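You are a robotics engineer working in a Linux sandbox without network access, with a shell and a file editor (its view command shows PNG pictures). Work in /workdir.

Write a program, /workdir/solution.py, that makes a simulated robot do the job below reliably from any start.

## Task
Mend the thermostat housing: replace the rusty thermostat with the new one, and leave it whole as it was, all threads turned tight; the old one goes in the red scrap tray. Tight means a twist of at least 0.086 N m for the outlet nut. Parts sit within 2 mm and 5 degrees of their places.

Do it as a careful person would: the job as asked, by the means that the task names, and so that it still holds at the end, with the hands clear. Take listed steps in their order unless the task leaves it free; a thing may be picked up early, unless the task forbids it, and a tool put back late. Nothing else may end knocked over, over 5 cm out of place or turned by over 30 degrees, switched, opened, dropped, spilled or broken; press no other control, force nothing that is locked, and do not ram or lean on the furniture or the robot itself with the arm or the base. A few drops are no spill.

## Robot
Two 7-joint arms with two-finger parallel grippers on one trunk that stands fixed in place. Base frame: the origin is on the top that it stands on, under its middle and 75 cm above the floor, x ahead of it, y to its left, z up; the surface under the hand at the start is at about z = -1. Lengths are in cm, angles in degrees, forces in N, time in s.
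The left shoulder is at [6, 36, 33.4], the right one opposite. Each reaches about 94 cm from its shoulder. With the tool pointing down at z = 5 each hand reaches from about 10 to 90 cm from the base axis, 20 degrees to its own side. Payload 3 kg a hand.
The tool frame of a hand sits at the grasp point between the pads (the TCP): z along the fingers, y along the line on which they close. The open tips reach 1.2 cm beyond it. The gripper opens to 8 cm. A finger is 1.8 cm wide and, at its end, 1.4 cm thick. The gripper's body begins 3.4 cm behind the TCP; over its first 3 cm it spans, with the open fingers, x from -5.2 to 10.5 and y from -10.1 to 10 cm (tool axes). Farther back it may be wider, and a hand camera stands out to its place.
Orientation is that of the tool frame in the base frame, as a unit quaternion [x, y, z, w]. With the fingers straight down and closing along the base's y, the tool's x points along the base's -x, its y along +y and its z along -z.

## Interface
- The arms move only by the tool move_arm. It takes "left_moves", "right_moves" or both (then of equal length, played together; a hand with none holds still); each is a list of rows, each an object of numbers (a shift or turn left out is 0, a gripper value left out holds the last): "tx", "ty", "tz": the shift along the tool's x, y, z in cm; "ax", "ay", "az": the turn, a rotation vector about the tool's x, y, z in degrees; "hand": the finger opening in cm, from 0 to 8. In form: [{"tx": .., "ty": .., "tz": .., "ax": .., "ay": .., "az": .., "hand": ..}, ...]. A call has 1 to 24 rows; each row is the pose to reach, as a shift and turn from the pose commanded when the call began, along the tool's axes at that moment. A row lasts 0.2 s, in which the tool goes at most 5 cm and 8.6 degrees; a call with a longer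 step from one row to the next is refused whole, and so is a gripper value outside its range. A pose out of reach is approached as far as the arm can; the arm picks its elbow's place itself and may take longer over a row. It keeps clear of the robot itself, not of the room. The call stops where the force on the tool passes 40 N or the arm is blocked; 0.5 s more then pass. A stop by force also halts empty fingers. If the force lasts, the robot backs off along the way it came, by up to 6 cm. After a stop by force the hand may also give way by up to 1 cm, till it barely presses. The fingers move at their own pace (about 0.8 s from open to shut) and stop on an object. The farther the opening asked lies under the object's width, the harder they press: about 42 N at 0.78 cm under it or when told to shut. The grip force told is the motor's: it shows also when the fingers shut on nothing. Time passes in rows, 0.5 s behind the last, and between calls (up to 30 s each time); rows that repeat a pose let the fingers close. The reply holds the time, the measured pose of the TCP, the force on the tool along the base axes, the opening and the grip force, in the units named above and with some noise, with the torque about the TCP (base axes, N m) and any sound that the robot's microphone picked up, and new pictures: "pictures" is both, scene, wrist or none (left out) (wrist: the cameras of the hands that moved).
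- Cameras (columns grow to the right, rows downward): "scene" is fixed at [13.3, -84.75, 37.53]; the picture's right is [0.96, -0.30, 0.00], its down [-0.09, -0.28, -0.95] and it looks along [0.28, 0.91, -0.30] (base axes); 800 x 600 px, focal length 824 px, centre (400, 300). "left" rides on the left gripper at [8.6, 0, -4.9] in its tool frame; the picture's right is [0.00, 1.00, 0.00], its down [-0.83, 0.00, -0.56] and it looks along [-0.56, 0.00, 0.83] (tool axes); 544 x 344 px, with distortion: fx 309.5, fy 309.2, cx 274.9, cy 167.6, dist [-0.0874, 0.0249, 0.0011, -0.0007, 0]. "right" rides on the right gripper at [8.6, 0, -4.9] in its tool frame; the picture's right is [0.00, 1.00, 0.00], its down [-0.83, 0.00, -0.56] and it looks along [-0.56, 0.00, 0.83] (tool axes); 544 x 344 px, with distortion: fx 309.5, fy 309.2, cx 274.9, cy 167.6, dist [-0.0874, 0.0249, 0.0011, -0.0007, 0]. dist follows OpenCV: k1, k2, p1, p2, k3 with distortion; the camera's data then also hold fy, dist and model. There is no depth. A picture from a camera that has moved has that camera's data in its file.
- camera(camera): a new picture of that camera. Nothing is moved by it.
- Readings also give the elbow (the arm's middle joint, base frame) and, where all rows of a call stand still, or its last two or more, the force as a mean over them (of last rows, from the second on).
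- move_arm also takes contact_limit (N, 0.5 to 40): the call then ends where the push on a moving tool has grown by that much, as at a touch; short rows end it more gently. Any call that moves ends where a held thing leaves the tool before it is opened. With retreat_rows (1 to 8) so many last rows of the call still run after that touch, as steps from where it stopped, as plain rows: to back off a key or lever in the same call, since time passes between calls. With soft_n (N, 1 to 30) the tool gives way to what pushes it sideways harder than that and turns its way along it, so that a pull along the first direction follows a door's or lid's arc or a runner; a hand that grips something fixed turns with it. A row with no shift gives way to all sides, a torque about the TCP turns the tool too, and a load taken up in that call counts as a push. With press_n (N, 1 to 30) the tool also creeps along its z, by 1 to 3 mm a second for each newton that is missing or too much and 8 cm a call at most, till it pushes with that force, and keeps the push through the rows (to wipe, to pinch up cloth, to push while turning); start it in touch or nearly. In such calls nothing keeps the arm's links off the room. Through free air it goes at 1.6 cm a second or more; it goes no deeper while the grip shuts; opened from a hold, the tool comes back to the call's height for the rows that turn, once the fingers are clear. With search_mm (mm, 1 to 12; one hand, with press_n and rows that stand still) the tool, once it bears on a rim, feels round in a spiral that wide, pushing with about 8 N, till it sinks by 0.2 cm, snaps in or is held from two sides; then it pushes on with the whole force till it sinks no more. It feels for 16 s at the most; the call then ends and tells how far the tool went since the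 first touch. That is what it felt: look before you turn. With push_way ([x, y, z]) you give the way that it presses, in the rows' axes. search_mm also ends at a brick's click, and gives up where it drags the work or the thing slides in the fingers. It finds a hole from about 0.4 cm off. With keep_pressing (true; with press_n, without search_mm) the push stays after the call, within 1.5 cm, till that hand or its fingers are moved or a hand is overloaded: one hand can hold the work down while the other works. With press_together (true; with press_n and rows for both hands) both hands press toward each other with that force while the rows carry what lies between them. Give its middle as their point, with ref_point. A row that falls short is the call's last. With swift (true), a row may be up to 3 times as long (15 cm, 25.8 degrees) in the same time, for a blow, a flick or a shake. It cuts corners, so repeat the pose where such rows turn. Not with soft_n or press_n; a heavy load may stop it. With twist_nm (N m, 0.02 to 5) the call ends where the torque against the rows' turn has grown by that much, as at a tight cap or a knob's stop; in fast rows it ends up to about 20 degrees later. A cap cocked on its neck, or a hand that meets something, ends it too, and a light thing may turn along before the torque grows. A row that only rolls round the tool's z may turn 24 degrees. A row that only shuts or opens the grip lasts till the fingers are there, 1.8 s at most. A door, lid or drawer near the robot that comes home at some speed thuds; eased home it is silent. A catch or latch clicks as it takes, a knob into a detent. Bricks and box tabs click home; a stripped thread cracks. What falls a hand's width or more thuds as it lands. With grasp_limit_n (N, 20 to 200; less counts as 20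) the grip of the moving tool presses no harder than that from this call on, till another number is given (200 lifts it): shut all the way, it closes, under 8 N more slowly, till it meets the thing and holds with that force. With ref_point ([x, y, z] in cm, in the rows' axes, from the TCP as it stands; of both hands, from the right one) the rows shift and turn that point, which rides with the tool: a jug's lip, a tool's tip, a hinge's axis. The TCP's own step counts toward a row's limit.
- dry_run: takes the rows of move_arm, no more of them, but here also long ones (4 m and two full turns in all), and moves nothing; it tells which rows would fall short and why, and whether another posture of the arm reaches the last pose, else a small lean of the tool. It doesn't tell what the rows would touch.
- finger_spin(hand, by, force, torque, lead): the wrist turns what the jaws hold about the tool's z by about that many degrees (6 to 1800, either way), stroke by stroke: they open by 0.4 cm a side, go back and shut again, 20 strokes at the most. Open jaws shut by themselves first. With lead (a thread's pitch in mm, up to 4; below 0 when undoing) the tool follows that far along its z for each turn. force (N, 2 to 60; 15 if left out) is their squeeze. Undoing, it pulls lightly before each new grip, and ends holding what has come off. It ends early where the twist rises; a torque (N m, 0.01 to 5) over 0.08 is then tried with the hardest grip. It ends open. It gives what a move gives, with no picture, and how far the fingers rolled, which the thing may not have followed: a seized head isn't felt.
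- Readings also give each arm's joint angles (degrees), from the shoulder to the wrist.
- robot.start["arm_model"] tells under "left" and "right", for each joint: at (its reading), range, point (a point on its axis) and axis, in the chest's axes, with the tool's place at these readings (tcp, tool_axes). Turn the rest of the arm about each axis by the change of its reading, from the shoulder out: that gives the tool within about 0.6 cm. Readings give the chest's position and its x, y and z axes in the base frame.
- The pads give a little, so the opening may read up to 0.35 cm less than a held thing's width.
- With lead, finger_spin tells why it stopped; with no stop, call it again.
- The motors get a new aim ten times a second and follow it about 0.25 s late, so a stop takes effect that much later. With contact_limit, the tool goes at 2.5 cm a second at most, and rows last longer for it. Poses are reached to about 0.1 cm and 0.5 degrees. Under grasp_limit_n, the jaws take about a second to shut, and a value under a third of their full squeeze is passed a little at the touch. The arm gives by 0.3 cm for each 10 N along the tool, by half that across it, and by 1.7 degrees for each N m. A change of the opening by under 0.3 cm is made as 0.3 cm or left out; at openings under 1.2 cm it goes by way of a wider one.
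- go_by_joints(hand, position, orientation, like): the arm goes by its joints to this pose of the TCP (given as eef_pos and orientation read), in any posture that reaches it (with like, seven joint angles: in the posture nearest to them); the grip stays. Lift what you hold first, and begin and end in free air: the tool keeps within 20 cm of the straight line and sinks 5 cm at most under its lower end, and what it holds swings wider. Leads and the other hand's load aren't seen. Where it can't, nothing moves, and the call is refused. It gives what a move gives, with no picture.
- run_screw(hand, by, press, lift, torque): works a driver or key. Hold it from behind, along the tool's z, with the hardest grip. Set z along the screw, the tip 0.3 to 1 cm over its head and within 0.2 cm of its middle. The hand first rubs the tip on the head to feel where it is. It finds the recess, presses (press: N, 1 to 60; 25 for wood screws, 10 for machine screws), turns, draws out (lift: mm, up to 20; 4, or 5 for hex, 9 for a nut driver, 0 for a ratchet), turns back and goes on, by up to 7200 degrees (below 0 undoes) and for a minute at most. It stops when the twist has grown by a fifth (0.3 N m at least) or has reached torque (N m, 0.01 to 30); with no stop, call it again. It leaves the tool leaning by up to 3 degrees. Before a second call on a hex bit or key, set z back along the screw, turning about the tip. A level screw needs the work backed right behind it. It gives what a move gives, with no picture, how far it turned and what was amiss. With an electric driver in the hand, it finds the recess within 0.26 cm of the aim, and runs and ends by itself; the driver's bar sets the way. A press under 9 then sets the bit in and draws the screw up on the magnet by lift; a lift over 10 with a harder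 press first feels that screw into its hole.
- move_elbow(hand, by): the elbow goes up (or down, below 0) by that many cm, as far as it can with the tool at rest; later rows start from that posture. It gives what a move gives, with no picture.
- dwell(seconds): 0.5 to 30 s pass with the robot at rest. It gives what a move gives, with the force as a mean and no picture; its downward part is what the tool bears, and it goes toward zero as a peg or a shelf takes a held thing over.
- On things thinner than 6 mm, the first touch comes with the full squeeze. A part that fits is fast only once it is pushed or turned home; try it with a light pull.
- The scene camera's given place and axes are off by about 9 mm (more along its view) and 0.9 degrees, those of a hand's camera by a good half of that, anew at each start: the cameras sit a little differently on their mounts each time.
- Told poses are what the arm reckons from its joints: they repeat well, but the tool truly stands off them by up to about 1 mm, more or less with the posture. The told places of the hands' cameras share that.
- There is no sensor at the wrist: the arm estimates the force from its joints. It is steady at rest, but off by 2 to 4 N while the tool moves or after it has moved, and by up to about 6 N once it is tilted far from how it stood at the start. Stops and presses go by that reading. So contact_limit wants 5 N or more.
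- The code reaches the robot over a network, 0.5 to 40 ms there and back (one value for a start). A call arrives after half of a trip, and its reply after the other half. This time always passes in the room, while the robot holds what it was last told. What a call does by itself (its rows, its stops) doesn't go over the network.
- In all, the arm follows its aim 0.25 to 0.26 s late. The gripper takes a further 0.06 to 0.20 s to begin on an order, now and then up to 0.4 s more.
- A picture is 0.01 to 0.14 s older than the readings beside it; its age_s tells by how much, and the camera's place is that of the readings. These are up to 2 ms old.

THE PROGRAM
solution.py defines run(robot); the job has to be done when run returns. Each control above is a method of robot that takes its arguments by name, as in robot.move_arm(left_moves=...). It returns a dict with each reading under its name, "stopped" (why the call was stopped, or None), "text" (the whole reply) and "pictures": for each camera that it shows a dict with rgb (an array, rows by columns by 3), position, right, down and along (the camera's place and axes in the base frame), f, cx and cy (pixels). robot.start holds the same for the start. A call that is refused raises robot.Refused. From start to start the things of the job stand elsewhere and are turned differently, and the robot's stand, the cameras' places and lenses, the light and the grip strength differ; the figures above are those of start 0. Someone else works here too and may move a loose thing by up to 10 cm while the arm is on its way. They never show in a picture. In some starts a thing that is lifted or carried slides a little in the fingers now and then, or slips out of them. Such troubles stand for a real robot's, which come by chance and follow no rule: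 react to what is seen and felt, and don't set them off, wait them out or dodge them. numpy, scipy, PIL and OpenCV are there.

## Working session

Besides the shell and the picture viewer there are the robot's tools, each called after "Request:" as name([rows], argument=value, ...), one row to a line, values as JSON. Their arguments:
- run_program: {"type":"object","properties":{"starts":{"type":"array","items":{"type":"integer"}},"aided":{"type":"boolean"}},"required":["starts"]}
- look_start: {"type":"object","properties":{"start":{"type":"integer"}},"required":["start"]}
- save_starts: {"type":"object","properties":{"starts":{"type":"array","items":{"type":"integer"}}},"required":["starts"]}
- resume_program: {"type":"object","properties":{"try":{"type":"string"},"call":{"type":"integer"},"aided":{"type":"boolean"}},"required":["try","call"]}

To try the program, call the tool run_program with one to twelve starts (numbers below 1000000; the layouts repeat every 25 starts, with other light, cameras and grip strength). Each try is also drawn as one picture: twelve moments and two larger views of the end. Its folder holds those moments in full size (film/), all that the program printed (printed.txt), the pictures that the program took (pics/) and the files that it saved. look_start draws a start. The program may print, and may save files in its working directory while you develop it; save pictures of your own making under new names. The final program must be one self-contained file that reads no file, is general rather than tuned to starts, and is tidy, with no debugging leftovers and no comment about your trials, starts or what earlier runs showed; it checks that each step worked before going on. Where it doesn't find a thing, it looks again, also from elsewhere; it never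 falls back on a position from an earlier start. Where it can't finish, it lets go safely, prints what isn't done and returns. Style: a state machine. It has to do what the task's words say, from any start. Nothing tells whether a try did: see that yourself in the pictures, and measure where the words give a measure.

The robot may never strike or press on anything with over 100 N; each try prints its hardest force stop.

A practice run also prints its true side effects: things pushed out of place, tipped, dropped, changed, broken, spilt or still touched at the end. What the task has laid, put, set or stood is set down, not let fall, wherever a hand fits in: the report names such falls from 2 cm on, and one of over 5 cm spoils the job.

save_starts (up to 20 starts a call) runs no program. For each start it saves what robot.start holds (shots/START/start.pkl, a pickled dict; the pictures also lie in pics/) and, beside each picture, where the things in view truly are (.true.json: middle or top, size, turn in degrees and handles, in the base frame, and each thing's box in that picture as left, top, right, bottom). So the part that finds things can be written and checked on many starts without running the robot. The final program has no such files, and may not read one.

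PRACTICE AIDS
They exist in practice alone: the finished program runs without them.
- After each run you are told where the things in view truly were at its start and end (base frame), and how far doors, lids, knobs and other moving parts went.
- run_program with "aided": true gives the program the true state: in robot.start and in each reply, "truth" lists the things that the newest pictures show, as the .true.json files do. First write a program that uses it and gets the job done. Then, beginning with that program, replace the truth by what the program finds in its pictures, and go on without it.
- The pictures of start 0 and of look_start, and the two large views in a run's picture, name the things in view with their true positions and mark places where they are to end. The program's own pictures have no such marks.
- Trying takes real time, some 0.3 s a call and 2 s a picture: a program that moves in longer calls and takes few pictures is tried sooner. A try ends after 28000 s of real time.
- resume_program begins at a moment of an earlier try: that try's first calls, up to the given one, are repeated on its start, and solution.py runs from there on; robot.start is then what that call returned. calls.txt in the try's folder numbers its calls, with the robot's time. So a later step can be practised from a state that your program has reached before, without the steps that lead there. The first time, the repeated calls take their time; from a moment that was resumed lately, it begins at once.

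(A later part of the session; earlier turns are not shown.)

```bash
cd /workdir && cat src/g_bench.py
```

```text
# ---------------------------------------------------------------- getting about and finding things

# Joint angles from where an arm begins its work to where it waits; it swings folded up, clear of the walls.
SWING = np.array([[60, -22, 0, 135, 0, 67, 0], [20, -45, 0, 158, 0, 67, 0],
                  [-80, -45, 0, 158, 0, 67, 0], [-90, 0, 0, 110, 0, 70, 0.0]])
READY, ASIDE = SWING[0], SWING[-1]
HUB = np.array([26.0, 0.0, 24.0])
TABLE_CELLS = np.stack(np.meshgrid(np.arange(-40.0, 80), np.arange(-65.0, 66), indexing='ij'), -1)
WALL_MARGIN, SKIRT = 1.5, 12.0
# Each time that no hand gets at a thing, this much more room is left round it and the fingers pass this much closer.
ELBOW_ROOM, DARING = 4.0, 0.2
# What a way costs: beginning it afresh, changing arms for it, a way that is hard to go, and one that cannot be gone.
FRESH_START, CHANGE_OF_ARMS, AWKWARD, HOPELESS = 5.0, 15.0, 20.0, 100.0
BATCH = 64
# Which pose of a way stands above the task's first one.
ABOVE = 5
NEAR_VIEW, FAR_VIEW = (6, 10, 15, 22), (22, 32)
# The yaws from which the right hand looks at a place, in the order in which they are tried.
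VIEW_SIDES = np.array([50, 130, 210, 290, 170, 90, 350])


def routes(start, tasks, heights, skirted):
    """Ways from a pose through each task's poses: up, across and down, turning either way.

    They lead across straight, by the hub, or round one of the skirted places.
    """
    options = []
    short_turn = wrap(tasks[:, 0, 3] - start[3])
    for turn in (short_turn, short_turn - np.copysign(360, short_turn)):
        work = tasks.copy()
        work[..., 3] += (start[3] + turn - tasks[:, 0, 3])[:, None]
        first = np.tile(start, (len(tasks), 1, 1))
        straight = np.linspace(first[:, 0], work[:, 0], 5, axis=1)
        straight[..., 2] = np.maximum(straight[..., 2], heights[:, None])
        crossings = [straight, straight[:, [0, 0, 2, 4, 4]]]
        crossings[-1][:, 1:4, :3] = HUB
        for place in skirted:
            leave, arrive = bearing(straight[:, [0, 4], :3] - place).T
            angles = np.linspace(leave, leave + wrap(arrive - leave), 3, axis=1)
            crossings.append(straight.copy())
            crossings[-1][:, 1:4, :2] = place[:2] + SKIRT * heading(angles)
        options += [np.concatenate([first, across, work], 1) for across in crossings]
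    return np.stack(options)


def shortfall(margins, least, wanted):
    """The cost of the narrowest margin along each way."""
    margin = margins.min(1)
    return HOPELESS * (margin < least) + AWKWARD * np.clip((wanted - margin) / (wanted - least), 0, 2) ** 2


def view_tasks(place, yaws, heights):
    """Poses from which the hand camera shows a place."""
    return np.array([[[*(place[:2] - heading(yaw) * (slope * (height + 5) - 8.6)), place[2] + height, yaw, 0]]
                     for height in heights for slope in (0.6, 0.85) for yaw in yaws])


class Bench:
    """The things on the table, and the arms that move among them."""

    def __init__(self, robot, work, others):
        self.robot, self.work, self.things = robot, work, [work, *others]
        self.workplace = Thing('workplace', work.solids)
        self.arms = [Arm(robot, side) for side in SIDES]
        self.arm = None
        self.table, self.bare, self.wall = -0.5, None, None
        self.held, self.hold, self.origins = None, None, []
        self.homes, self.lost, self.bumps = {}, [], []
        self.hemmed_in, self.balks = set(), Counter()

    def other(self, arm):
        return self.arms[1 - self.arms.index(arm)]

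    def host(self, part):
        """The thing that bears a part, or the part itself."""
        return next((thing for thing in self.things if part in thing.parts), part)

    def frame(self, part):
        host = self.host(part)
        return part.frame if host is part else host.frame @ host.parts[part]

    def around(self, thing):
        return [other for other in [*self.things, self.held] if other not in (thing, None)]

    def stands(self, thing):
        """Whether a thing stands upright on the bare table."""
        upright = thing.lean < 15 and abs(thing.place[2] - self.table) < 0.3
        return upright and not any(other.covers(thing) for other in self.things)

    def detach(self, part):
        """A part is no longer where it was: in the hand, on a host or on the table."""
        host = self.host(part)
        part.frame = self.frame(part)
        self.hemmed_in.discard(part)
        if part is self.held:
            part.frame, self.held = self.arm.frame @ self.hold, None
        elif host is part:
            self.things.remove(part)
        else:
            host.bear({other: frame for other, frame in host.parts.items() if other is not part})

    def miss(self, part):
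        """Note that a part has to be searched for."""
        self.detach(part)
        self.lost.append(part)

    def lose(self, part, why):
        """Miss a part. Returns the trouble to raise."""
        self.miss(part)
        return Trouble(f'the {part.name} {why}')

    def crossing_heights(self, start, ends):
        """How high the tool has to go so that its load and its body pass over what stands near each straight way."""
        hang, width = 2.5, 9.0
        if self.held:
            load = carried(self.arm.frame @ self.hold, self.held.corners) - self.arm.position
            span = np.linalg.norm(load[:, :2], axis=1).max()
            hang, width = 1.0 - load[:, 2].min() + span * (self.held.lean > 15), span + 3.5
        ways = np.linspace(start[:3], ends[:, :3], 24) * (1, 1, 0) + (0, 0, self.table + 2)
        heights = np.full(len(ends), self.table + hang + 0.5)
        for thing in self.things:
            if thing.top < HUB[2]:
                distance = thing.distance(ways).min(0)
                heights = np.maximum(heights, thing.top + np.select([distance < width, distance < 15], [hang, 0], -99))
        return heights

    def crowding(self, arm, poses, track, other_joints, opening, spare):
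        """What it costs that an arm comes near the robot, the room or the things along each of its tracks."""
        own, centres = self_clearance(track, arm.side, other_joints)
        fingers = np.array([(0, side * (opening / 2 + y), z) for side in (-1, 1) for y, z in FINGER_BALLS])
        tips = poses[:, :, None, :3] + np.einsum('...ij,nj->...ni', tool_axes(poses), fingers)
        from_wall = -(centres[..., :2] @ self.wall[:2] + self.wall[2]) - WALL_MARGIN
        room = (np.minimum(centres[..., 2] - self.table, from_wall) - ARM_BALLS[:, 4]).min(-1)
        centres = np.concatenate([centres, tips], 2)
        radii = np.r_[ARM_BALLS[:, 4], [FINGER_RADIUS - DARING * self.balks[spare]] * len(fingers)]
        for thing in self.things:
            if thing is not spare:
                room = np.minimum(room, (thing.distance(centres, 3.0) - radii).min(-1))
        return shortfall(own, 0.5, 6) + shortfall(room, 0.3, 3)

    def risk(self, ways):
        """What it costs to carry a load high up or over things, where it would be worse if it slipped out."""
        below = np.linspace(ways[:, :ABOVE, :3], ways[:, 1:ABOVE + 1, :3], 8) * (1, 1, 0) + (0, 0, self.table)
        share_over = np.any([thing.distance(below) < 0.5 for thing in self.things], 0).mean(0)
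        length_over = (share_over * np.linalg.norm(below[-1] - below[0], axis=2)).sum(1)
        return (ways[:, :, 2].max(1) - ways[:, -1, 2]) / 2 + length_over

    def rate(self, arm, tasks, opening=3.0, spare=None, afresh=True):
        """The best way for an arm through each task, and what it costs. The spare thing is meant to be touched."""
        if len(tasks) > BATCH:
            halves = [self.rate(arm, half, opening, spare, afresh) for half in np.array_split(tasks, 2)]
            return [np.concatenate(results) for results in zip(*halves)]
        joints, others = (READY, ASIDE) if afresh else (arm.joints, self.other(arm).joints)
        start = pose_of(link_frames(READY, arm.side)[7]) if afresh else arm.pose
        options = routes(start, tasks, self.crossing_heights(start, tasks[:, 0]), [self.work.place] * bool(self.held))
        ways = options.reshape(-1, *options.shape[2:])
        poses = np.linspace(ways[:, :-1], ways[:, 1:], 5, axis=2)[:, :, 1:].reshape(len(ways), -1, 5)
        poses, track, short = (values[:, 3:] for values in (poses, *roll_out(joints, poses, arm.side)))
        play = np.minimum(track - JOINT_LOW, JOINT_HIGH - track).min(-1)
        length = abs(np.diff(ways, axis=1)).sum(1) @ (2, 2, 2, 1, 2)
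        costs = shortfall(play, 1.5, 12) + HOPELESS * (short.max(1) > 1) + length / 100
        possible = costs < HOPELESS
        costs[possible] += self.crowding(arm, poses[possible], track[possible], others, opening, spare)
        if self.held:
            costs += self.risk(ways)
        for place in self.bumps:
            costs += 2 * AWKWARD * (np.linalg.norm(ways[:, ABOVE, :3] - place, axis=1) < 4)
        costs = costs.reshape(len(options), -1)
        return costs.min(0), options[costs.argmin(0), range(len(tasks))]

    def approach(self, tasks, opening=None, spare=None, extra=lambda arm: 0.0, limit=HOPELESS):
        """Bring a hand above the first pose of the easiest task. Returns which task that is."""
        @cache
        def rated(arm, afresh):
            costs, ways = self.rate(arm, np.array(tasks), opening or self.arm.gap + 1, spare, afresh)
            return costs + extra(arm), ways

        options = [(self.arm, False, 0), (self.arm, True, FRESH_START)]
        options += [] if self.held else [(self.other(self.arm), True, CHANGE_OF_ARMS)]
        if rated(self.arm, False)[0].min() > FRESH_START:
            options.sort(key=lambda option: rated(*option[:2])[0].min() + option[2])
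        for arm, afresh, _ in options[:1] + [option for option in options[1:] if option[1]]:
            costs, ways = rated(arm, afresh)
            if afresh and costs.min() < limit:
                self.take_up(arm)
                rated.cache_clear()
                costs, ways = rated(arm, False)
            for index in np.argsort(costs)[:24]:
                if costs[index] < limit and arm.reaches(ways[index][1:]):
                    self.travel(ways[index], None if self.held else opening)
                    return index
        raise OutOfReach('no hand gets there')

    def travel(self, way, opening):
        """Go up and across. After a bump all ways are gone more slowly, and those to the same place are shunned."""
        step = (2.0 if self.held else 3.0) / (1 + len(self.bumps))
        try:
            self.arm.move(way[1], step=step)
            self.arm.move(*way[2:ABOVE + 1], opening=opening, step=step)
        except Bump:
            self.bumps.append(way[ABOVE, :3])
            raise

    def withdraw(self):
        """Lift the working hand clear of everything, into the posture from which it begins."""
        arm = self.arm
        ready = pose_of(link_frames(READY, arm.side)[7])
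        _, (way,) = self.rate(arm, np.array([[ready]]), afresh=False)
        arm.move(way[1], step=2.5)
        arm.play(subdivide(way[1:], 3.0, 7.5))
        with suppress(self.robot.Refused):
            arm.take_posture(READY)

    def take_up(self, arm):
        """Let this arm work, with the other one out of its way."""
        way_in = SWING[-2::-1] if self.arm else [READY]
        if self.arm:
            self.withdraw()
        if arm is not self.arm:
            self.arm = None
            for joints in SWING[1:]:
                self.other(arm).take_posture(joints)
            for joints in way_in:
                arm.take_posture(joints)
            self.arm = arm

    def look(self, arm=None):
        arm = arm or self.arm
        other = self.other(arm)
        body = MAST_CAPSULES + placed_capsules(arm.joints, arm.side, 3) + placed_capsules(other.joints, other.side)
        picture = Picture(self.robot.camera(camera=arm.side)['pictures'][arm.side], arm, body)
        if self.held:
            self.held.frame = arm.frame @ self.hold
            picture.hide_thing(self.held)
        return picture

    def views(self, place, heights, spare=None):
        """Pictures of a place from up to three sides, each with empty jaws at another opening."""
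        arm, openings, taken = self.arm, (7.0, 4.0, 1.5), []
        for side in -arm.sign * VIEW_SIDES:
            yaws = [yaw for yaw in side + np.arange(-30, 31, 15) if all(abs(wrap(yaw - other)) > 30 for other in taken)]
            if yaws and len(taken) < len(openings):
                tasks, opening = view_tasks(place, yaws, heights), openings[len(taken)]
                prices = tasks[:, 0, 2] - tasks[0, 0, 2] + abs(tasks[:, 0, 3] - side) / 15
                with suppress(OutOfReach):
                    self.approach(tasks, opening, spare, lambda other: prices + HOPELESS * (other is not arm))
                    arm.jaws(0 if self.held else opening)
                    taken.append(arm.pose[3])
                    yield self.look()

    def sees(self, thing, *pictures):
        """Bring a thing's frame up to date from pictures. Returns whether they show it."""
        before, others = thing.frame, self.around(thing)
        rise = 0.0 if self.arm.calibrated else 1.0
        seen = align(pictures, thing, others, (0.7, 0.7, rise, 0, 0, 5)) > 0.45
        if not seen:
            frames = [frame_at(before[:3, 3], yaw) @ frame_at(-before[:3, 3]) @ before
                      for yaw in np.arange(0, thing.period, 10) - thing.period // 20 * 10]
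            seen = (spot(pictures, thing, frames, (18, 18), others, 8, rise) > 0.25
                    and align(pictures, thing, others, (0.7, 0.7, rise, 0, 0, 5)) > 0.5)
        thing.frame = frame_at((0, 0, before[2, 3] - thing.place[2])) @ thing.frame if seen else before
        return seen

    def guesses(self, thing):
        """Places on the table at which to look for a thing: where it was, then ever farther from there."""
        places = np.array([(*place, self.table) for place in [thing.place[:2], *product((12, 30), (-35, 0, 35))]])
        return places[np.argsort(np.linalg.norm(places - thing.place, axis=1))]

    def find(self, thing):
        """Look for a thing, from elsewhere if need be. Returns whether it was in view where it was thought to be."""
        place = thing.place
        if self.sees(thing, self.look()):
            return np.linalg.norm(thing.place - place) < 1.5
        if not any(self.sees(thing, picture) for picture in self.views(place, FAR_VIEW)):
            raise self.lose(thing, 'is not to be seen')
        return False

    def search(self, thing, hint):
        """Look all over the table for a lost thing, and see how it lies."""
        last = thing.frame
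        for guess in self.guesses(thing):
            pictures = list(self.views(guess, FAR_VIEW))
            thing.frame = frame_at(guess, bearing(last[:, 0]))
            if pictures and (self.sees_standing(thing, pictures) or self.traces(thing, pictures, hint)):
                if self.stands(thing):
                    turn = wrap(thing.yaw - bearing(last[:, 0]), thing.period)
                    thing.frame = frame_at((*thing.place[:2], self.table), bearing(last[:, 0]) + turn)
                self.lost.remove(thing)
                self.things.append(thing)
                return
        thing.frame = last
        raise Trouble(f'the {thing.name} is nowhere to be seen')

    def close_views(self, thing, place):
        return list(self.views(place, np.add(NEAR_VIEW, thing.radius)))

    def sees_standing(self, thing, pictures):
        """Whether a wide thing stands on the table by these pictures, and also from close by."""
        return (thing.wide and self.sees(thing, *pictures) and self.stands(thing)
                and self.sees(thing, *self.close_views(thing, thing.place) or pictures))

    def traces(self, part, pictures, hint):
        """Look closely where the pictures show a fallen part's paint, and at a hint. Returns whether it is there."""
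        if part.period > 120:
            return False
        size = part.radius
        places = likely_places(pictures, part, self.things, part.place - (22, 22, size), part.place + (22, 22, 15))
        bare = self.cells()[self.bare]
        places = [place for place in places if np.linalg.norm((bare - place)[:, :2], axis=1).min() < 2]
        for place in places[:1] + [hint] + places[1:3]:
            pictures = self.close_views(part, place)
            if len(pictures) > 1:
                if place is not hint:
                    place = likely_places(pictures, part, self.things, place - 3 * size, place + 3 * size)[0]
                if tumble(pictures, part, self.things, place, self.table) > 0.58:
                    return True
        return False

    def calibrate(self, thing):
        """Measure the camera's mount from views round a thing; the first camera also measures the table's height."""
        arm = self.arm
        sights = [(picture, thing.place) for picture in self.views(thing.place + (0, 0, 4), (10, 14, 20, 28), thing)
                  if self.sees(thing, picture)]
        if len(sights) < 2 or np.ptp([place for _, place in sights], axis=0).max() > 1.5:
            self.find(thing)
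            raise Trouble(f'the {thing.name} was not seen in one place from two sides')
        pictures, freedom = [picture for picture, _ in sights], (1, 1, not self.other(arm).calibrated, 0, 0, 5)
        if align(pictures, thing, self.around(thing), freedom, calibrate=True, reaches=(16, 10, 6, 4, 3, 2, 2)) < 0.45:
            raise Trouble(f'the views of the {thing.name} do not agree')
        arm.calibrated = True

    def set_table(self, height):
        """All the things stand on a table of this height."""
        self.table = height
        for thing in self.things:
            thing.frame = frame_at((*thing.place[:2], height), thing.yaw)
        self.workplace.frame = self.work.frame

    def cells(self):
        return np.dstack([TABLE_CELLS, np.full(TABLE_CELLS.shape[:2], self.table)])

    def map_table(self, pictures, board):
        """Note which cells are table top with nothing tall on it, and the wall along its edge behind a board."""
        cells = self.cells()
        bare = [plan_view([picture], cells, ['table'])[0] > 0.5 for picture in pictures]
        covered = [thing.distance(cells) < 1.5 for thing in self.things if thing is not board]
        self.bare = ndimage.binary_opening(ndimage.binary_closing(np.any(bare + covered, 0)))
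        edges = ConvexHull(TABLE_CELLS[self.bare]).equations
        edges = edges[edges[:, :2] @ heading(board.yaw) > 0.85]
        self.wall = edges[np.argmax(edges @ (*carried(board.frame, board.corners)[:, :2].mean(0), 1))]

    def free_places(self, thing, margin, near, count, apart):
        """Places apart from each other where a thing can stand on the table, the nearest first.

        The place where the work was last worked on is kept free for it.
        """
        cells = self.cells()
        room = ndimage.distance_transform_edt(self.bare & (cells[..., 0] > 0))
        for other in self.around(thing) + [self.workplace] * (thing is not self.work):
            room = np.minimum(room, other.distance(cells) - ELBOW_ROOM * self.balks[other])
        cells, places = cells[room > thing.radius + margin], []
        while len(cells) and len(places) < count:
            places.append(cells[np.linalg.norm(cells[:, :2] - near[:2], axis=1).argmin()])
            cells = cells[np.linalg.norm(cells - places[-1], axis=1) > apart]
        return places
```

```bash
cd /workdir && cat src/h_hand.py
```

```text
# ---------------------------------------------------------------- handling things

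TIGHT_TWIST, WRENCH_SQUEEZE, WRENCH_PRESS = 0.086, 28, 0.45
# A nut is turned with the fingertips this much higher than it is carried, clear of its flange.
TURNING_RISE = 0.22
# Where a part that does not go in is tried next, in steps of the play of its fit.
PECKS = np.vstack([np.zeros((2, 2)), heading(np.arange(6) * 60), 1.8 * heading(np.arange(10) * 36)])
# How far the tool may be tilted where it reaches down between the studs.
SUNK_TILT = 15
PARKING_YAWS, SWIVELS = range(0, 360, 60), (0, -12, 12, -24, 24)
# The tilts of the tool with which a fallen part is stood up; close over the table only the middle ones are possible.
ROCKING = np.array([-40, -28, -22, -12, 0, 15, 30, 38, 45, 52, 60])
# A part that is let go at a greater lean than this stays lying.
TIPPING = 50

# Where a part is to go: frames to choose from and their prices, the thing that is to bear it,
# how far the tool may be tilted there, and how far it has to turn to both sides.
Goal = namedtuple('Goal', 'frames prices host tilt sweep', defaults=[0.0, None, 90, 0.0])


def swept(pose, sweep):
    """The task of taking a pose and turning by the sweep to both sides."""
    return [pose, turned(pose, -sweep), turned(pose, sweep)] if sweep else [pose]


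def tip_reach(slant):
    """How far the fingertips reach beyond the TCP along a way that slants from them."""
    return abs(heading(slant)) @ (1.2, 0.9)


def grasp_pose(part, frame, yaw, tilt=0.0):
    """The pose that grasps a part in a frame: a wide one by its top if the hand is on that side, else by its foot."""
    yaw = bearing(frame[:, 0]) + yaw
    slant = wrap(tilt - np.degrees(np.arctan2(frame[:2, 2] @ heading(yaw), frame[2, 2])))
    height = part.grip.tips + tip_reach(slant) if part.wide and abs(slant) < 90 else 0.3
    x, y, z = carried(frame, (*part.grip.beside, height))
    floor = carried(frame, part.corners)[:, 2].min()
    return np.array([x, y, max(z, floor + 0.3 + tip_reach(tilt)), yaw, tilt])


def spin_nut(arm, flats):
    """Turn the nut between the open jaws by so many flats (above 0: undo), in strokes of 30 degrees to each side."""
    poses, openings, middle, way = [], [], arm.pose, np.sign(flats)
    for _ in range(abs(flats)):
        poses += [turned(middle, way * angle) for angle in (10, -10, -30)]
        for angle in (-30, -10, 10, 30, 30):
            poses.append(turned(raised(middle, way * PITCH * (angle + 30) / 360), way * angle))
        openings += [NUT_SLACK] * 3 + [NUT_PINCH] * 4 + [NUT_SLACK]
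        middle = raised(middle, way * PITCH / 6)
    stopped = arm.play(poses + [turned(middle, way * 15), middle], openings, grasp_limit_n=200)
    if stopped:
        raise Trouble(f'the nut cannot be turned: {stopped}')


def felt_twist(arm):
    """The mean torque over a few small turns in the tightening direction; each move shifts the single readings."""
    readings = []
    for _ in range(8):
        arm.move(turned(arm.pose, -1))
        readings.append(arm.twist)
    return np.mean(readings)


def wrench_nut(arm, first, last):
    """One firm stroke between two angles that also holds the housing down. Returns the twist if the nut sticks fast.

    A nut that sticks pries the jaws apart, so their squeeze limits the twist. It is read against that of open jaws.
    """
    middle, twist = arm.pose, None
    arm.move(turned(middle, first), opening=NUT_SLACK, turn=20)
    narrowest = arm.jaws(0, WRENCH_SQUEEZE)
    if narrowest < NUT_PINCH:
        raise Trouble('there is no nut between the jaws')
    arm.move(raised(arm.pose, -WRENCH_PRESS), step=0.06)
    for pose in subdivide([arm.pose, turned(arm.pose, last - first)], 1, 10):
        arm.move(pose, turn=20)
        narrowest = min(narrowest, arm.gap)
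        if last < first and arm.gap > narrowest + 0.05:
            twist = felt_twist(arm)
            break
    arm.move(raised(arm.pose, WRENCH_PRESS), opening=NUT_SLACK, step=0.12)
    if twist is None:
        arm.move(raised(middle, PITCH * (last - first) / 360), turn=20)
        return None
    arm.move(turned(middle, 8), turn=20)
    return twist - felt_twist(arm)


class Fitter(Bench):
    """Picks things up and puts them down."""

    def look(self, arm=None):
        picture = super().look(arm)
        if self.held:
            self.check_hold(picture)
        return picture

    def check_hold(self, picture):
        """See that the part is still in the jaws, and whether it has slid or swivelled there."""
        arm, part = self.arm, self.held
        if arm.gap < part.grip.width - 0.35:
            raise self.lose(part, 'has slipped out of the fingers')
        expected = part.frame
        freedom = (0.3, 0.1, 0.3, 1, 8, 3) if part.wide else (0, 0, 0.3, 0, 0, 0)
        for swivel in SWIVELS if part.wide else [0]:
            part.frame = arm.frame @ nudge([0, 0, 0, 0, np.radians(swivel), 0]) @ self.hold
            share = align([picture], part, self.things, freedom, arm.pose[3], reaches=(16, 10, 6, 4, 3, 2))
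            if share > (0.7 if swivel else 0.55):
                if np.linalg.norm(carried(part.frame - expected, part.corners), axis=1).max() > 0.12:
                    self.hold = np.linalg.inv(arm.frame) @ part.frame
                break
        part.frame = arm.frame @ self.hold

    def reach(self, part, grips, extra, sweep=0.0, limit=HOPELESS):
        """Put the open jaws round a part, in the easiest of the grips (yaw, tilt)."""
        host = self.host(part)
        opening = part.grip.opening + 0.7 * (host.lean > 15)
        for _ in range(5):
            tasks = [swept(grasp_pose(part, self.frame(part), *grip), sweep) for grip in grips]
            self.hemmed_in.discard(host)
            try:
                index = self.approach(tasks, opening, host, extra, limit)
            except OutOfReach:
                self.hemmed_in.add(host)
                raise
            above = carried(self.frame(part), part.corners)[:, 2].max() - tasks[index][0][2] + 1.8
            if not self.arm.calibrated:
                self.calibrate(host)
            elif self.find(host):
                self.arm.lower(raised(grasp_pose(part, self.frame(part), *grips[index]), above))
                if self.find(host):
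                    pose = grasp_pose(part, self.frame(part), *grips[index])
                    self.arm.settle(raised(pose, above), 0.08)
                    self.arm.lower(pose, step=0.3)
                    self.arm.settle(pose, 0.06)
                    return
        raise self.lose(host, 'does not stay in one place')

    def grasp(self, part):
        """Shut the jaws on a part, which draws it to their middle, and see where along the pads it lies."""
        arm = self.arm
        excess = arm.jaws(0) - part.grip.width
        if not -0.3 < excess < (0.3 if self.stands(self.host(part)) else 1.0):
            raise self.lose(part, 'is not in the jaws as it should be')
        self.detach(part)
        del self.balks[part]
        self.origins = [frame_at(part.place, arm.pose[3])] if self.stands(part) else []
        spin = (bearing(part.frame[:3, :3].T @ arm.axes[:, 1]) - 90) * part.alike_all_round
        hold = np.linalg.inv(arm.frame) @ part.frame @ frame_at(0, spin)
        if part.wide:
            hold[:3, :3] = Rotation.align_vectors(hold[:3, 2] * (1, 0, 1), hold[:3, 2])[0].as_matrix() @ hold[:3, :3]
        hold[1, 3] = -hold[1, 2] * part.corners[:, 2].max() / 2
        part.frame = arm.frame @ hold
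        if align([self.look()], part, self.things, (0.2, 0, 0, 0, 0, 0), arm.pose[3]) > 0.7:
            hold = np.linalg.inv(arm.frame) @ part.frame
        self.held, self.hold = part, hold

    def lift(self, part):
        """Take the part between the jaws and draw it gently out of what it sits in."""
        self.grasp(part)
        self.arm.move(raised(self.arm.pose, 4.0 if part.wide and not self.stands(part) else 1.0), step=0.6)
        self.look()

    def carrying_pose(self, frame):
        """The tool pose that brings the held part into a frame."""
        return pose_of(frame @ np.linalg.inv(self.hold))

    def onward(self, part, goal):
        """What it costs to bring a part to a goal: by arm, by yaw and tilt of the grip, and by frame."""
        yaws = [0] if part.alike_all_round or not goal.host else part.grip.yaws
        tilts = np.array(part.grip.tilts)
        allowed = abs(tilts) <= goal.tilt
        tasks = np.array([swept(grasp_pose(part, frame, yaw, tilt), goal.sweep)
                          for yaw, tilt, frame in product(yaws, tilts[allowed], goal.frames)])
        costs = np.full((2, len(yaws), len(tilts), len(goal.frames)), HOPELESS)
        rated = [self.rate(arm, tasks, part.grip.opening, goal.host or part)[0] for arm in self.arms]
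        costs[:, :, allowed] = np.reshape(rated, costs[:, :, allowed].shape)
        return costs + goal.prices + abs(tilts[:, None]) / (2 if goal.tilt < 90 else 5)

    def fetch(self, part, goal, bearable=HOPELESS):
        """Pick a part up in a grip that also gets it to a goal, unless that adds more to the cost than is bearable."""
        grips = np.array(list(product(part.grip.yaws, part.grip.tilts)))
        sunk = carried(self.frame(part), part.corners)[:, 2].max() < self.host(part).top - 0.5
        costs = np.array([np.resize(cost, len(grips)) for cost in self.onward(part, goal).min(3)])
        costs += HOPELESS * sunk * (abs(grips[:, 1]) > SUNK_TILT)
        self.reach(part, grips, lambda arm: costs[self.arms.index(arm)], limit=min(costs.min() + bearable, HOPELESS))
        self.lift(part)

    def parking(self, part, near, spread=3.5):
        """Frames in which a part can stand on the table: where it was taken from, and apart from everything."""
        places = self.free_places(part, 1.0 + 2.0 / part.radius, near, 28, spread + 0.7 * part.radius)
        frames = self.origins * (part is self.held) + [frame_at(*option) for option in product(places, PARKING_YAWS)]
        if not frames:
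            raise Trouble(f'there is no room for the {part.name}')
        return frames

    def stopover(self, part, goal):
        """Places on the table, priced by what it costs to take a part from there to a goal."""
        frames = self.parking(part, HUB)
        costs = self.onward(part, Goal(frames)) + self.onward(part, goal).min((1, 3), keepdims=True)
        prices = costs.min((0, 1, 2)).reshape(-1, len(PARKING_YAWS)).min(1)
        return Goal(frames, prices.repeat(len(PARKING_YAWS)))

    def shift(self, part, goal):
        """Take a part and stand it on the table."""
        self.fetch(part, goal)
        self.set_down(goal)

    def bring(self, part, goal):
        """Take a part in a grip that gets it to a goal, by way of the table if that is easier."""
        try:
            self.fetch(part, goal, AWKWARD)
        except OutOfReach:
            stopover = self.stopover(part, goal)
            with suppress(OutOfReach):
                self.fetch(part, stopover)
            if self.held:
                self.set_down(stopover)
            self.fetch(part, goal)

    def pick_up_fallen(self, part):
        """Pick a fallen part up with the tool tilted its way, so that it stands once the tool is tilted back."""
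        grips = list(product(bearing(part.frame[:, 2]) - part.yaw + np.arange(0, 360, 22.5), ROCKING))
        x, y, z = (part.frame[:3, 2] @ tool_axes([grasp_pose(part, part.frame, *grip) for grip in grips])).T
        slants, skews = np.degrees(np.arctan2(x, -z)), np.degrees(np.arctan2(abs(y), np.hypot(x, z)))
        costs = abs(slants - np.clip(slants, -22, 45)) / 2 + abs(slants) / 10 + skews / 2
        if part.wide:
            from_top_only = part.lean < 120 and not any(part.grip.beside)
            costs += HOPELESS * ((skews > 25) | from_top_only & (abs(slants) > 88))
        self.reach(part, grips, lambda arm: costs - costs.min())
        self.lift(part)

    def hover(self, host, seats, height, sweep=0.0):
        """Bring the held part to a height over one of the seats on a host, best the first. Returns that seat."""
        for _ in range(4):
            tasks = [swept(self.carrying_pose(host.frame @ seat), sweep) for seat in seats]
            seat = seats[self.approach(tasks, None, host, lambda arm: 4.0 * (np.arange(len(seats)) > 0))]
            if self.find(host):
                self.arm.move(raised(self.carrying_pose(host.frame @ seat), height), step=1.0)
                if self.find(host):
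                    return seat
        raise Trouble(f'the {host.name} does not stay in one place')

    def sinks_to(self, pose):
        """Lower the held part a little beyond a pose. Returns whether nothing held it up before that."""
        self.arm.go(raised(pose, -0.12), step=0.1)
        return self.arm.position[2] < pose[2] + 0.18

    def lower(self, frame):
        """Lower the held part the last bit, till it stands in a frame."""
        if not any(self.sinks_to(self.carrying_pose(frame)) for _ in range(2)):
            if self.arm.position[2] > self.carrying_pose(frame)[2] + 0.5:
                raise Trouble(f'the {self.held.name} does not come down')

    def let_go(self, frame, host=None):
        """The held part now stands in a frame, by itself or relative to a host."""
        part, self.held = self.held, None
        if host:
            host.bear({**host.parts, part: frame})
        else:
            part.frame = frame
            self.things.append(part)

    def release(self, frame, host=None):
        arm, opening = self.arm, self.held.grip.opening
        self.let_go(frame, host)
        arm.move(raised(arm.pose, 0.1))
        arm.jaws(opening)
        arm.move(raised(arm.pose, 3.5), step=1.0)

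    def set_down(self, goal):
        """Put the held part on the table, in the easiest of a goal's frames."""
        part, tasks = self.held, [[self.carrying_pose(frame)] for frame in goal.frames]
        frame = goal.frames[self.approach(tasks, part.grip.opening, extra=lambda arm: goal.prices)]
        self.check_bare(frame[:3, 3], self.look())
        self.arm.lower(raised(self.carrying_pose(frame), 0.6))
        self.look()
        self.lower(frame)
        self.release(frame)
        if not self.stands(part):
            raise self.lose(part, 'was put down askew')
        self.find(part)

    def check_bare(self, place, picture):
        """See that nothing unknown stands where the held part is to go."""
        for thing in self.things:
            picture.hide_thing(thing)
        picture.clear = cv2.erode(picture.clear, np.ones((15, 15)))
        cells = self.cells()
        taken = (plan_view([picture], cells, ['table'])[0] < 0.05) & self.bare
        if np.sum(taken & (np.linalg.norm(cells - place, axis=2) < self.held.radius + 2)) > self.held.radius:
            self.bare, self.origins = self.bare & ~taken, []
            raise Trouble(f'something stands where the {self.held.name} was to go')

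    def stance(self, tilt):
        """The frame of the held part over the origin, with the tool at a tilt and as low as a table lets it come."""
        frame = np.eye(4)
        frame[:3] = tool_axes((0, 0, 0, 0, tilt)) @ self.hold[:3]
        lowest = min(carried(frame, self.held.corners)[:, 2].min(), -0.15 - tip_reach(tilt))
        frame[:3, 3] = 0, 0, frame[2, 3] - lowest
        return frame

    def park(self):
        """Put the held part on a free piece of the table: upright, or else lying so that it can be stood up next."""
        part, slant = self.held, self.carrying_pose(np.eye(4))[4]
        tilts = [slant] if abs(slant) < 20 else [np.clip(slant, ROCKING[0], ROCKING[-1]), -22, 15, 45]
        places = self.parking(part, (self.arm.position + HUB) / 2, 3.5 if abs(slant) < 20 else 5.0)
        frames = np.concatenate([places @ self.stance(tilt) for tilt in tilts])
        leans = np.degrees(np.arccos(np.clip(frames[:, 2, 2], -1, 1)))
        prices, lying = np.interp(leans, (0, TIPPING, 100, 180), (0, TIPPING, TIPPING, 170)), leans > TIPPING
        if lying.any():
            regrips = [[(*frame[:2, 3], self.table + 2, bearing(frame[:, 2]), 40)] for frame in frames[lying]]
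            prices[lying] += np.interp(self.rate(self.arm, np.array(regrips))[0], (0, 60, 230), (0, 30, 45))
        try:
            self.set_down(Goal(frames, prices - prices.min()))
        except OutOfReach:
            self.set_down(Goal(frames, prices / 5))

    def insert(self, host, seats, depth, play, sweep=0.0):
        """Push the held part home into one of the seats on a host. Returns that seat."""
        seat = self.hover(host, seats, depth + 0.4, sweep)
        for peck in PECKS:
            pose = self.carrying_pose(host.frame @ seat) + (*play * peck, 0, 0, 0)
            self.arm.settle(raised(pose, depth + 0.15), play / 3)
            if all(self.sinks_to(raised(pose, height)) for height in (depth - 0.5, 0) if height >= 0):
                self.look()
                return seat
            self.arm.move(raised(pose, depth + 0.4), step=0.4)
            if not self.find(host):
                break
        raise Trouble(f'the {self.held.name} does not go into its place')

    def sits(self, part, picture):
        """Whether a picture shows a part where it belongs on its host."""
        host = self.host(part)
        if not self.sees(host, picture):
            return False
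        part.frame = seat = self.frame(part)
        hiding = [Thing(other.name, other.solids, self.frame(other)) for other in host.parts if other is not part]
        share = align([picture], part, hiding, (0.3, 0.3, 0.3, 4, 4, 4) if part.wide else (0, 0, 0.3, 0, 0, 4))
        off = np.linalg.norm(carried(part.frame - seat, part.corners.mean(0)))
        return share > 0.4 and off < 0.2 and part.lean < 3.5

    def finds_seated(self, part, host, seat):
        """Whether a part that was lost over its seat on a host has dropped into it, as two close views must show."""
        last, place = part.frame, carried(host.frame, seat[:3, 3])
        if np.linalg.norm((place - part.place)[:2]) > 4:
            return False
        host.bear({**host.parts, part: seat})
        try:
            seated = sum(self.sits(part, picture) for picture in self.close_views(part, place)) >= 2
        finally:
            self.detach(part)
            part.frame = last
        if seated:
            self.lost.remove(part)
            host.bear({**host.parts, part: seat})
        return seated

    def is_threaded(self, host):
        """Whether the gripped nut is on its thread: it resists a short pull, or a longer one tips its host."""
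        arm = self.arm
        pose, bearing_down = arm.pose, arm.force[2]
        arm.move(raised(pose, 0.35), step=0.12)
        threaded = bearing_down - arm.force[2] > 3.5
        if not threaded:
            arm.move(raised(pose, 1.0), step=0.2)
            tipped = Thing(host.name, host.solids, host.frame)
            align([self.look()], tipped, self.around(host), (0.3, 0.3, 0.5, 5, 5, 3), reaches=(24, 16, 10, 6, 4, 3))
            threaded = carried(tipped.frame, within(host.frame, pose[:3]))[2] > pose[2] + 0.4
        arm.move(pose, step=0.12)
        return threaded

    def check_still(self, host):
        """See that a host has not turned along with a nut."""
        before = host.frame
        if not self.sees(host, self.look()) or angle_between(before, host.frame) > 8:
            self.homes.setdefault(host, before)
            raise Trouble(f'the {host.name} turns along with a nut')

    def note_turn(self, nut, flats):
        host = self.host(nut)
        frame = host.parts[nut].copy()
        frame[2, 3] = max(frame[2, 3] + flats * PITCH / 6, NUT_SEAT)
        host.bear({**host.parts, nut: frame})
        self.check_still(host)

    def screw(self, nut, flats):
        """Run the nut between the open jaws up (above 0) or down its stud."""
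        for count in np.diff(np.linspace(0, flats, 2 + abs(flats) // 12).round().astype(int)):
            spin_nut(self.arm, count)
            self.note_turn(nut, count)

    def tighten(self, nut):
        """Turn the nut between the open jaws down firmly till it is tight. Returns the twist that it has borne."""
        beginnings = []
        for _ in range(27):
            twist = wrench_nut(self.arm, beginnings.pop() if beginnings else 30, -30)
            self.note_turn(nut, -1)
            if twist is not None and twist > 1.25 * TIGHT_TWIST:
                return twist
            if twist is not None:
                # The jaws may have shut on the nut's corners, where they have no purchase.
                beginnings = beginnings or [30, -10, 10]
        raise Trouble('a nut does not get tight')

    def free_hand(self):
        """Put down what the hand holds, or let go of what it touches, and lift it clear."""
        if self.held:
            self.arm.jaws(0)
            self.look()
            self.park()
        else:
            self.arm.jaws(min(self.arm.gap + 0.7, 8))
            self.arm.move(raised(self.arm.pose, np.clip(HUB[2] - self.arm.pose[2], 0, 4)), step=1.0)

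    def lay_down(self):
        """Lower what the hand still holds onto whatever is under it, and let go."""
        if self.held:
            self.arm.go(raised(self.arm.pose, self.table - self.arm.pose[2]), step=0.5, contact_limit=8)
            self.release(self.arm.frame @ self.hold)
```

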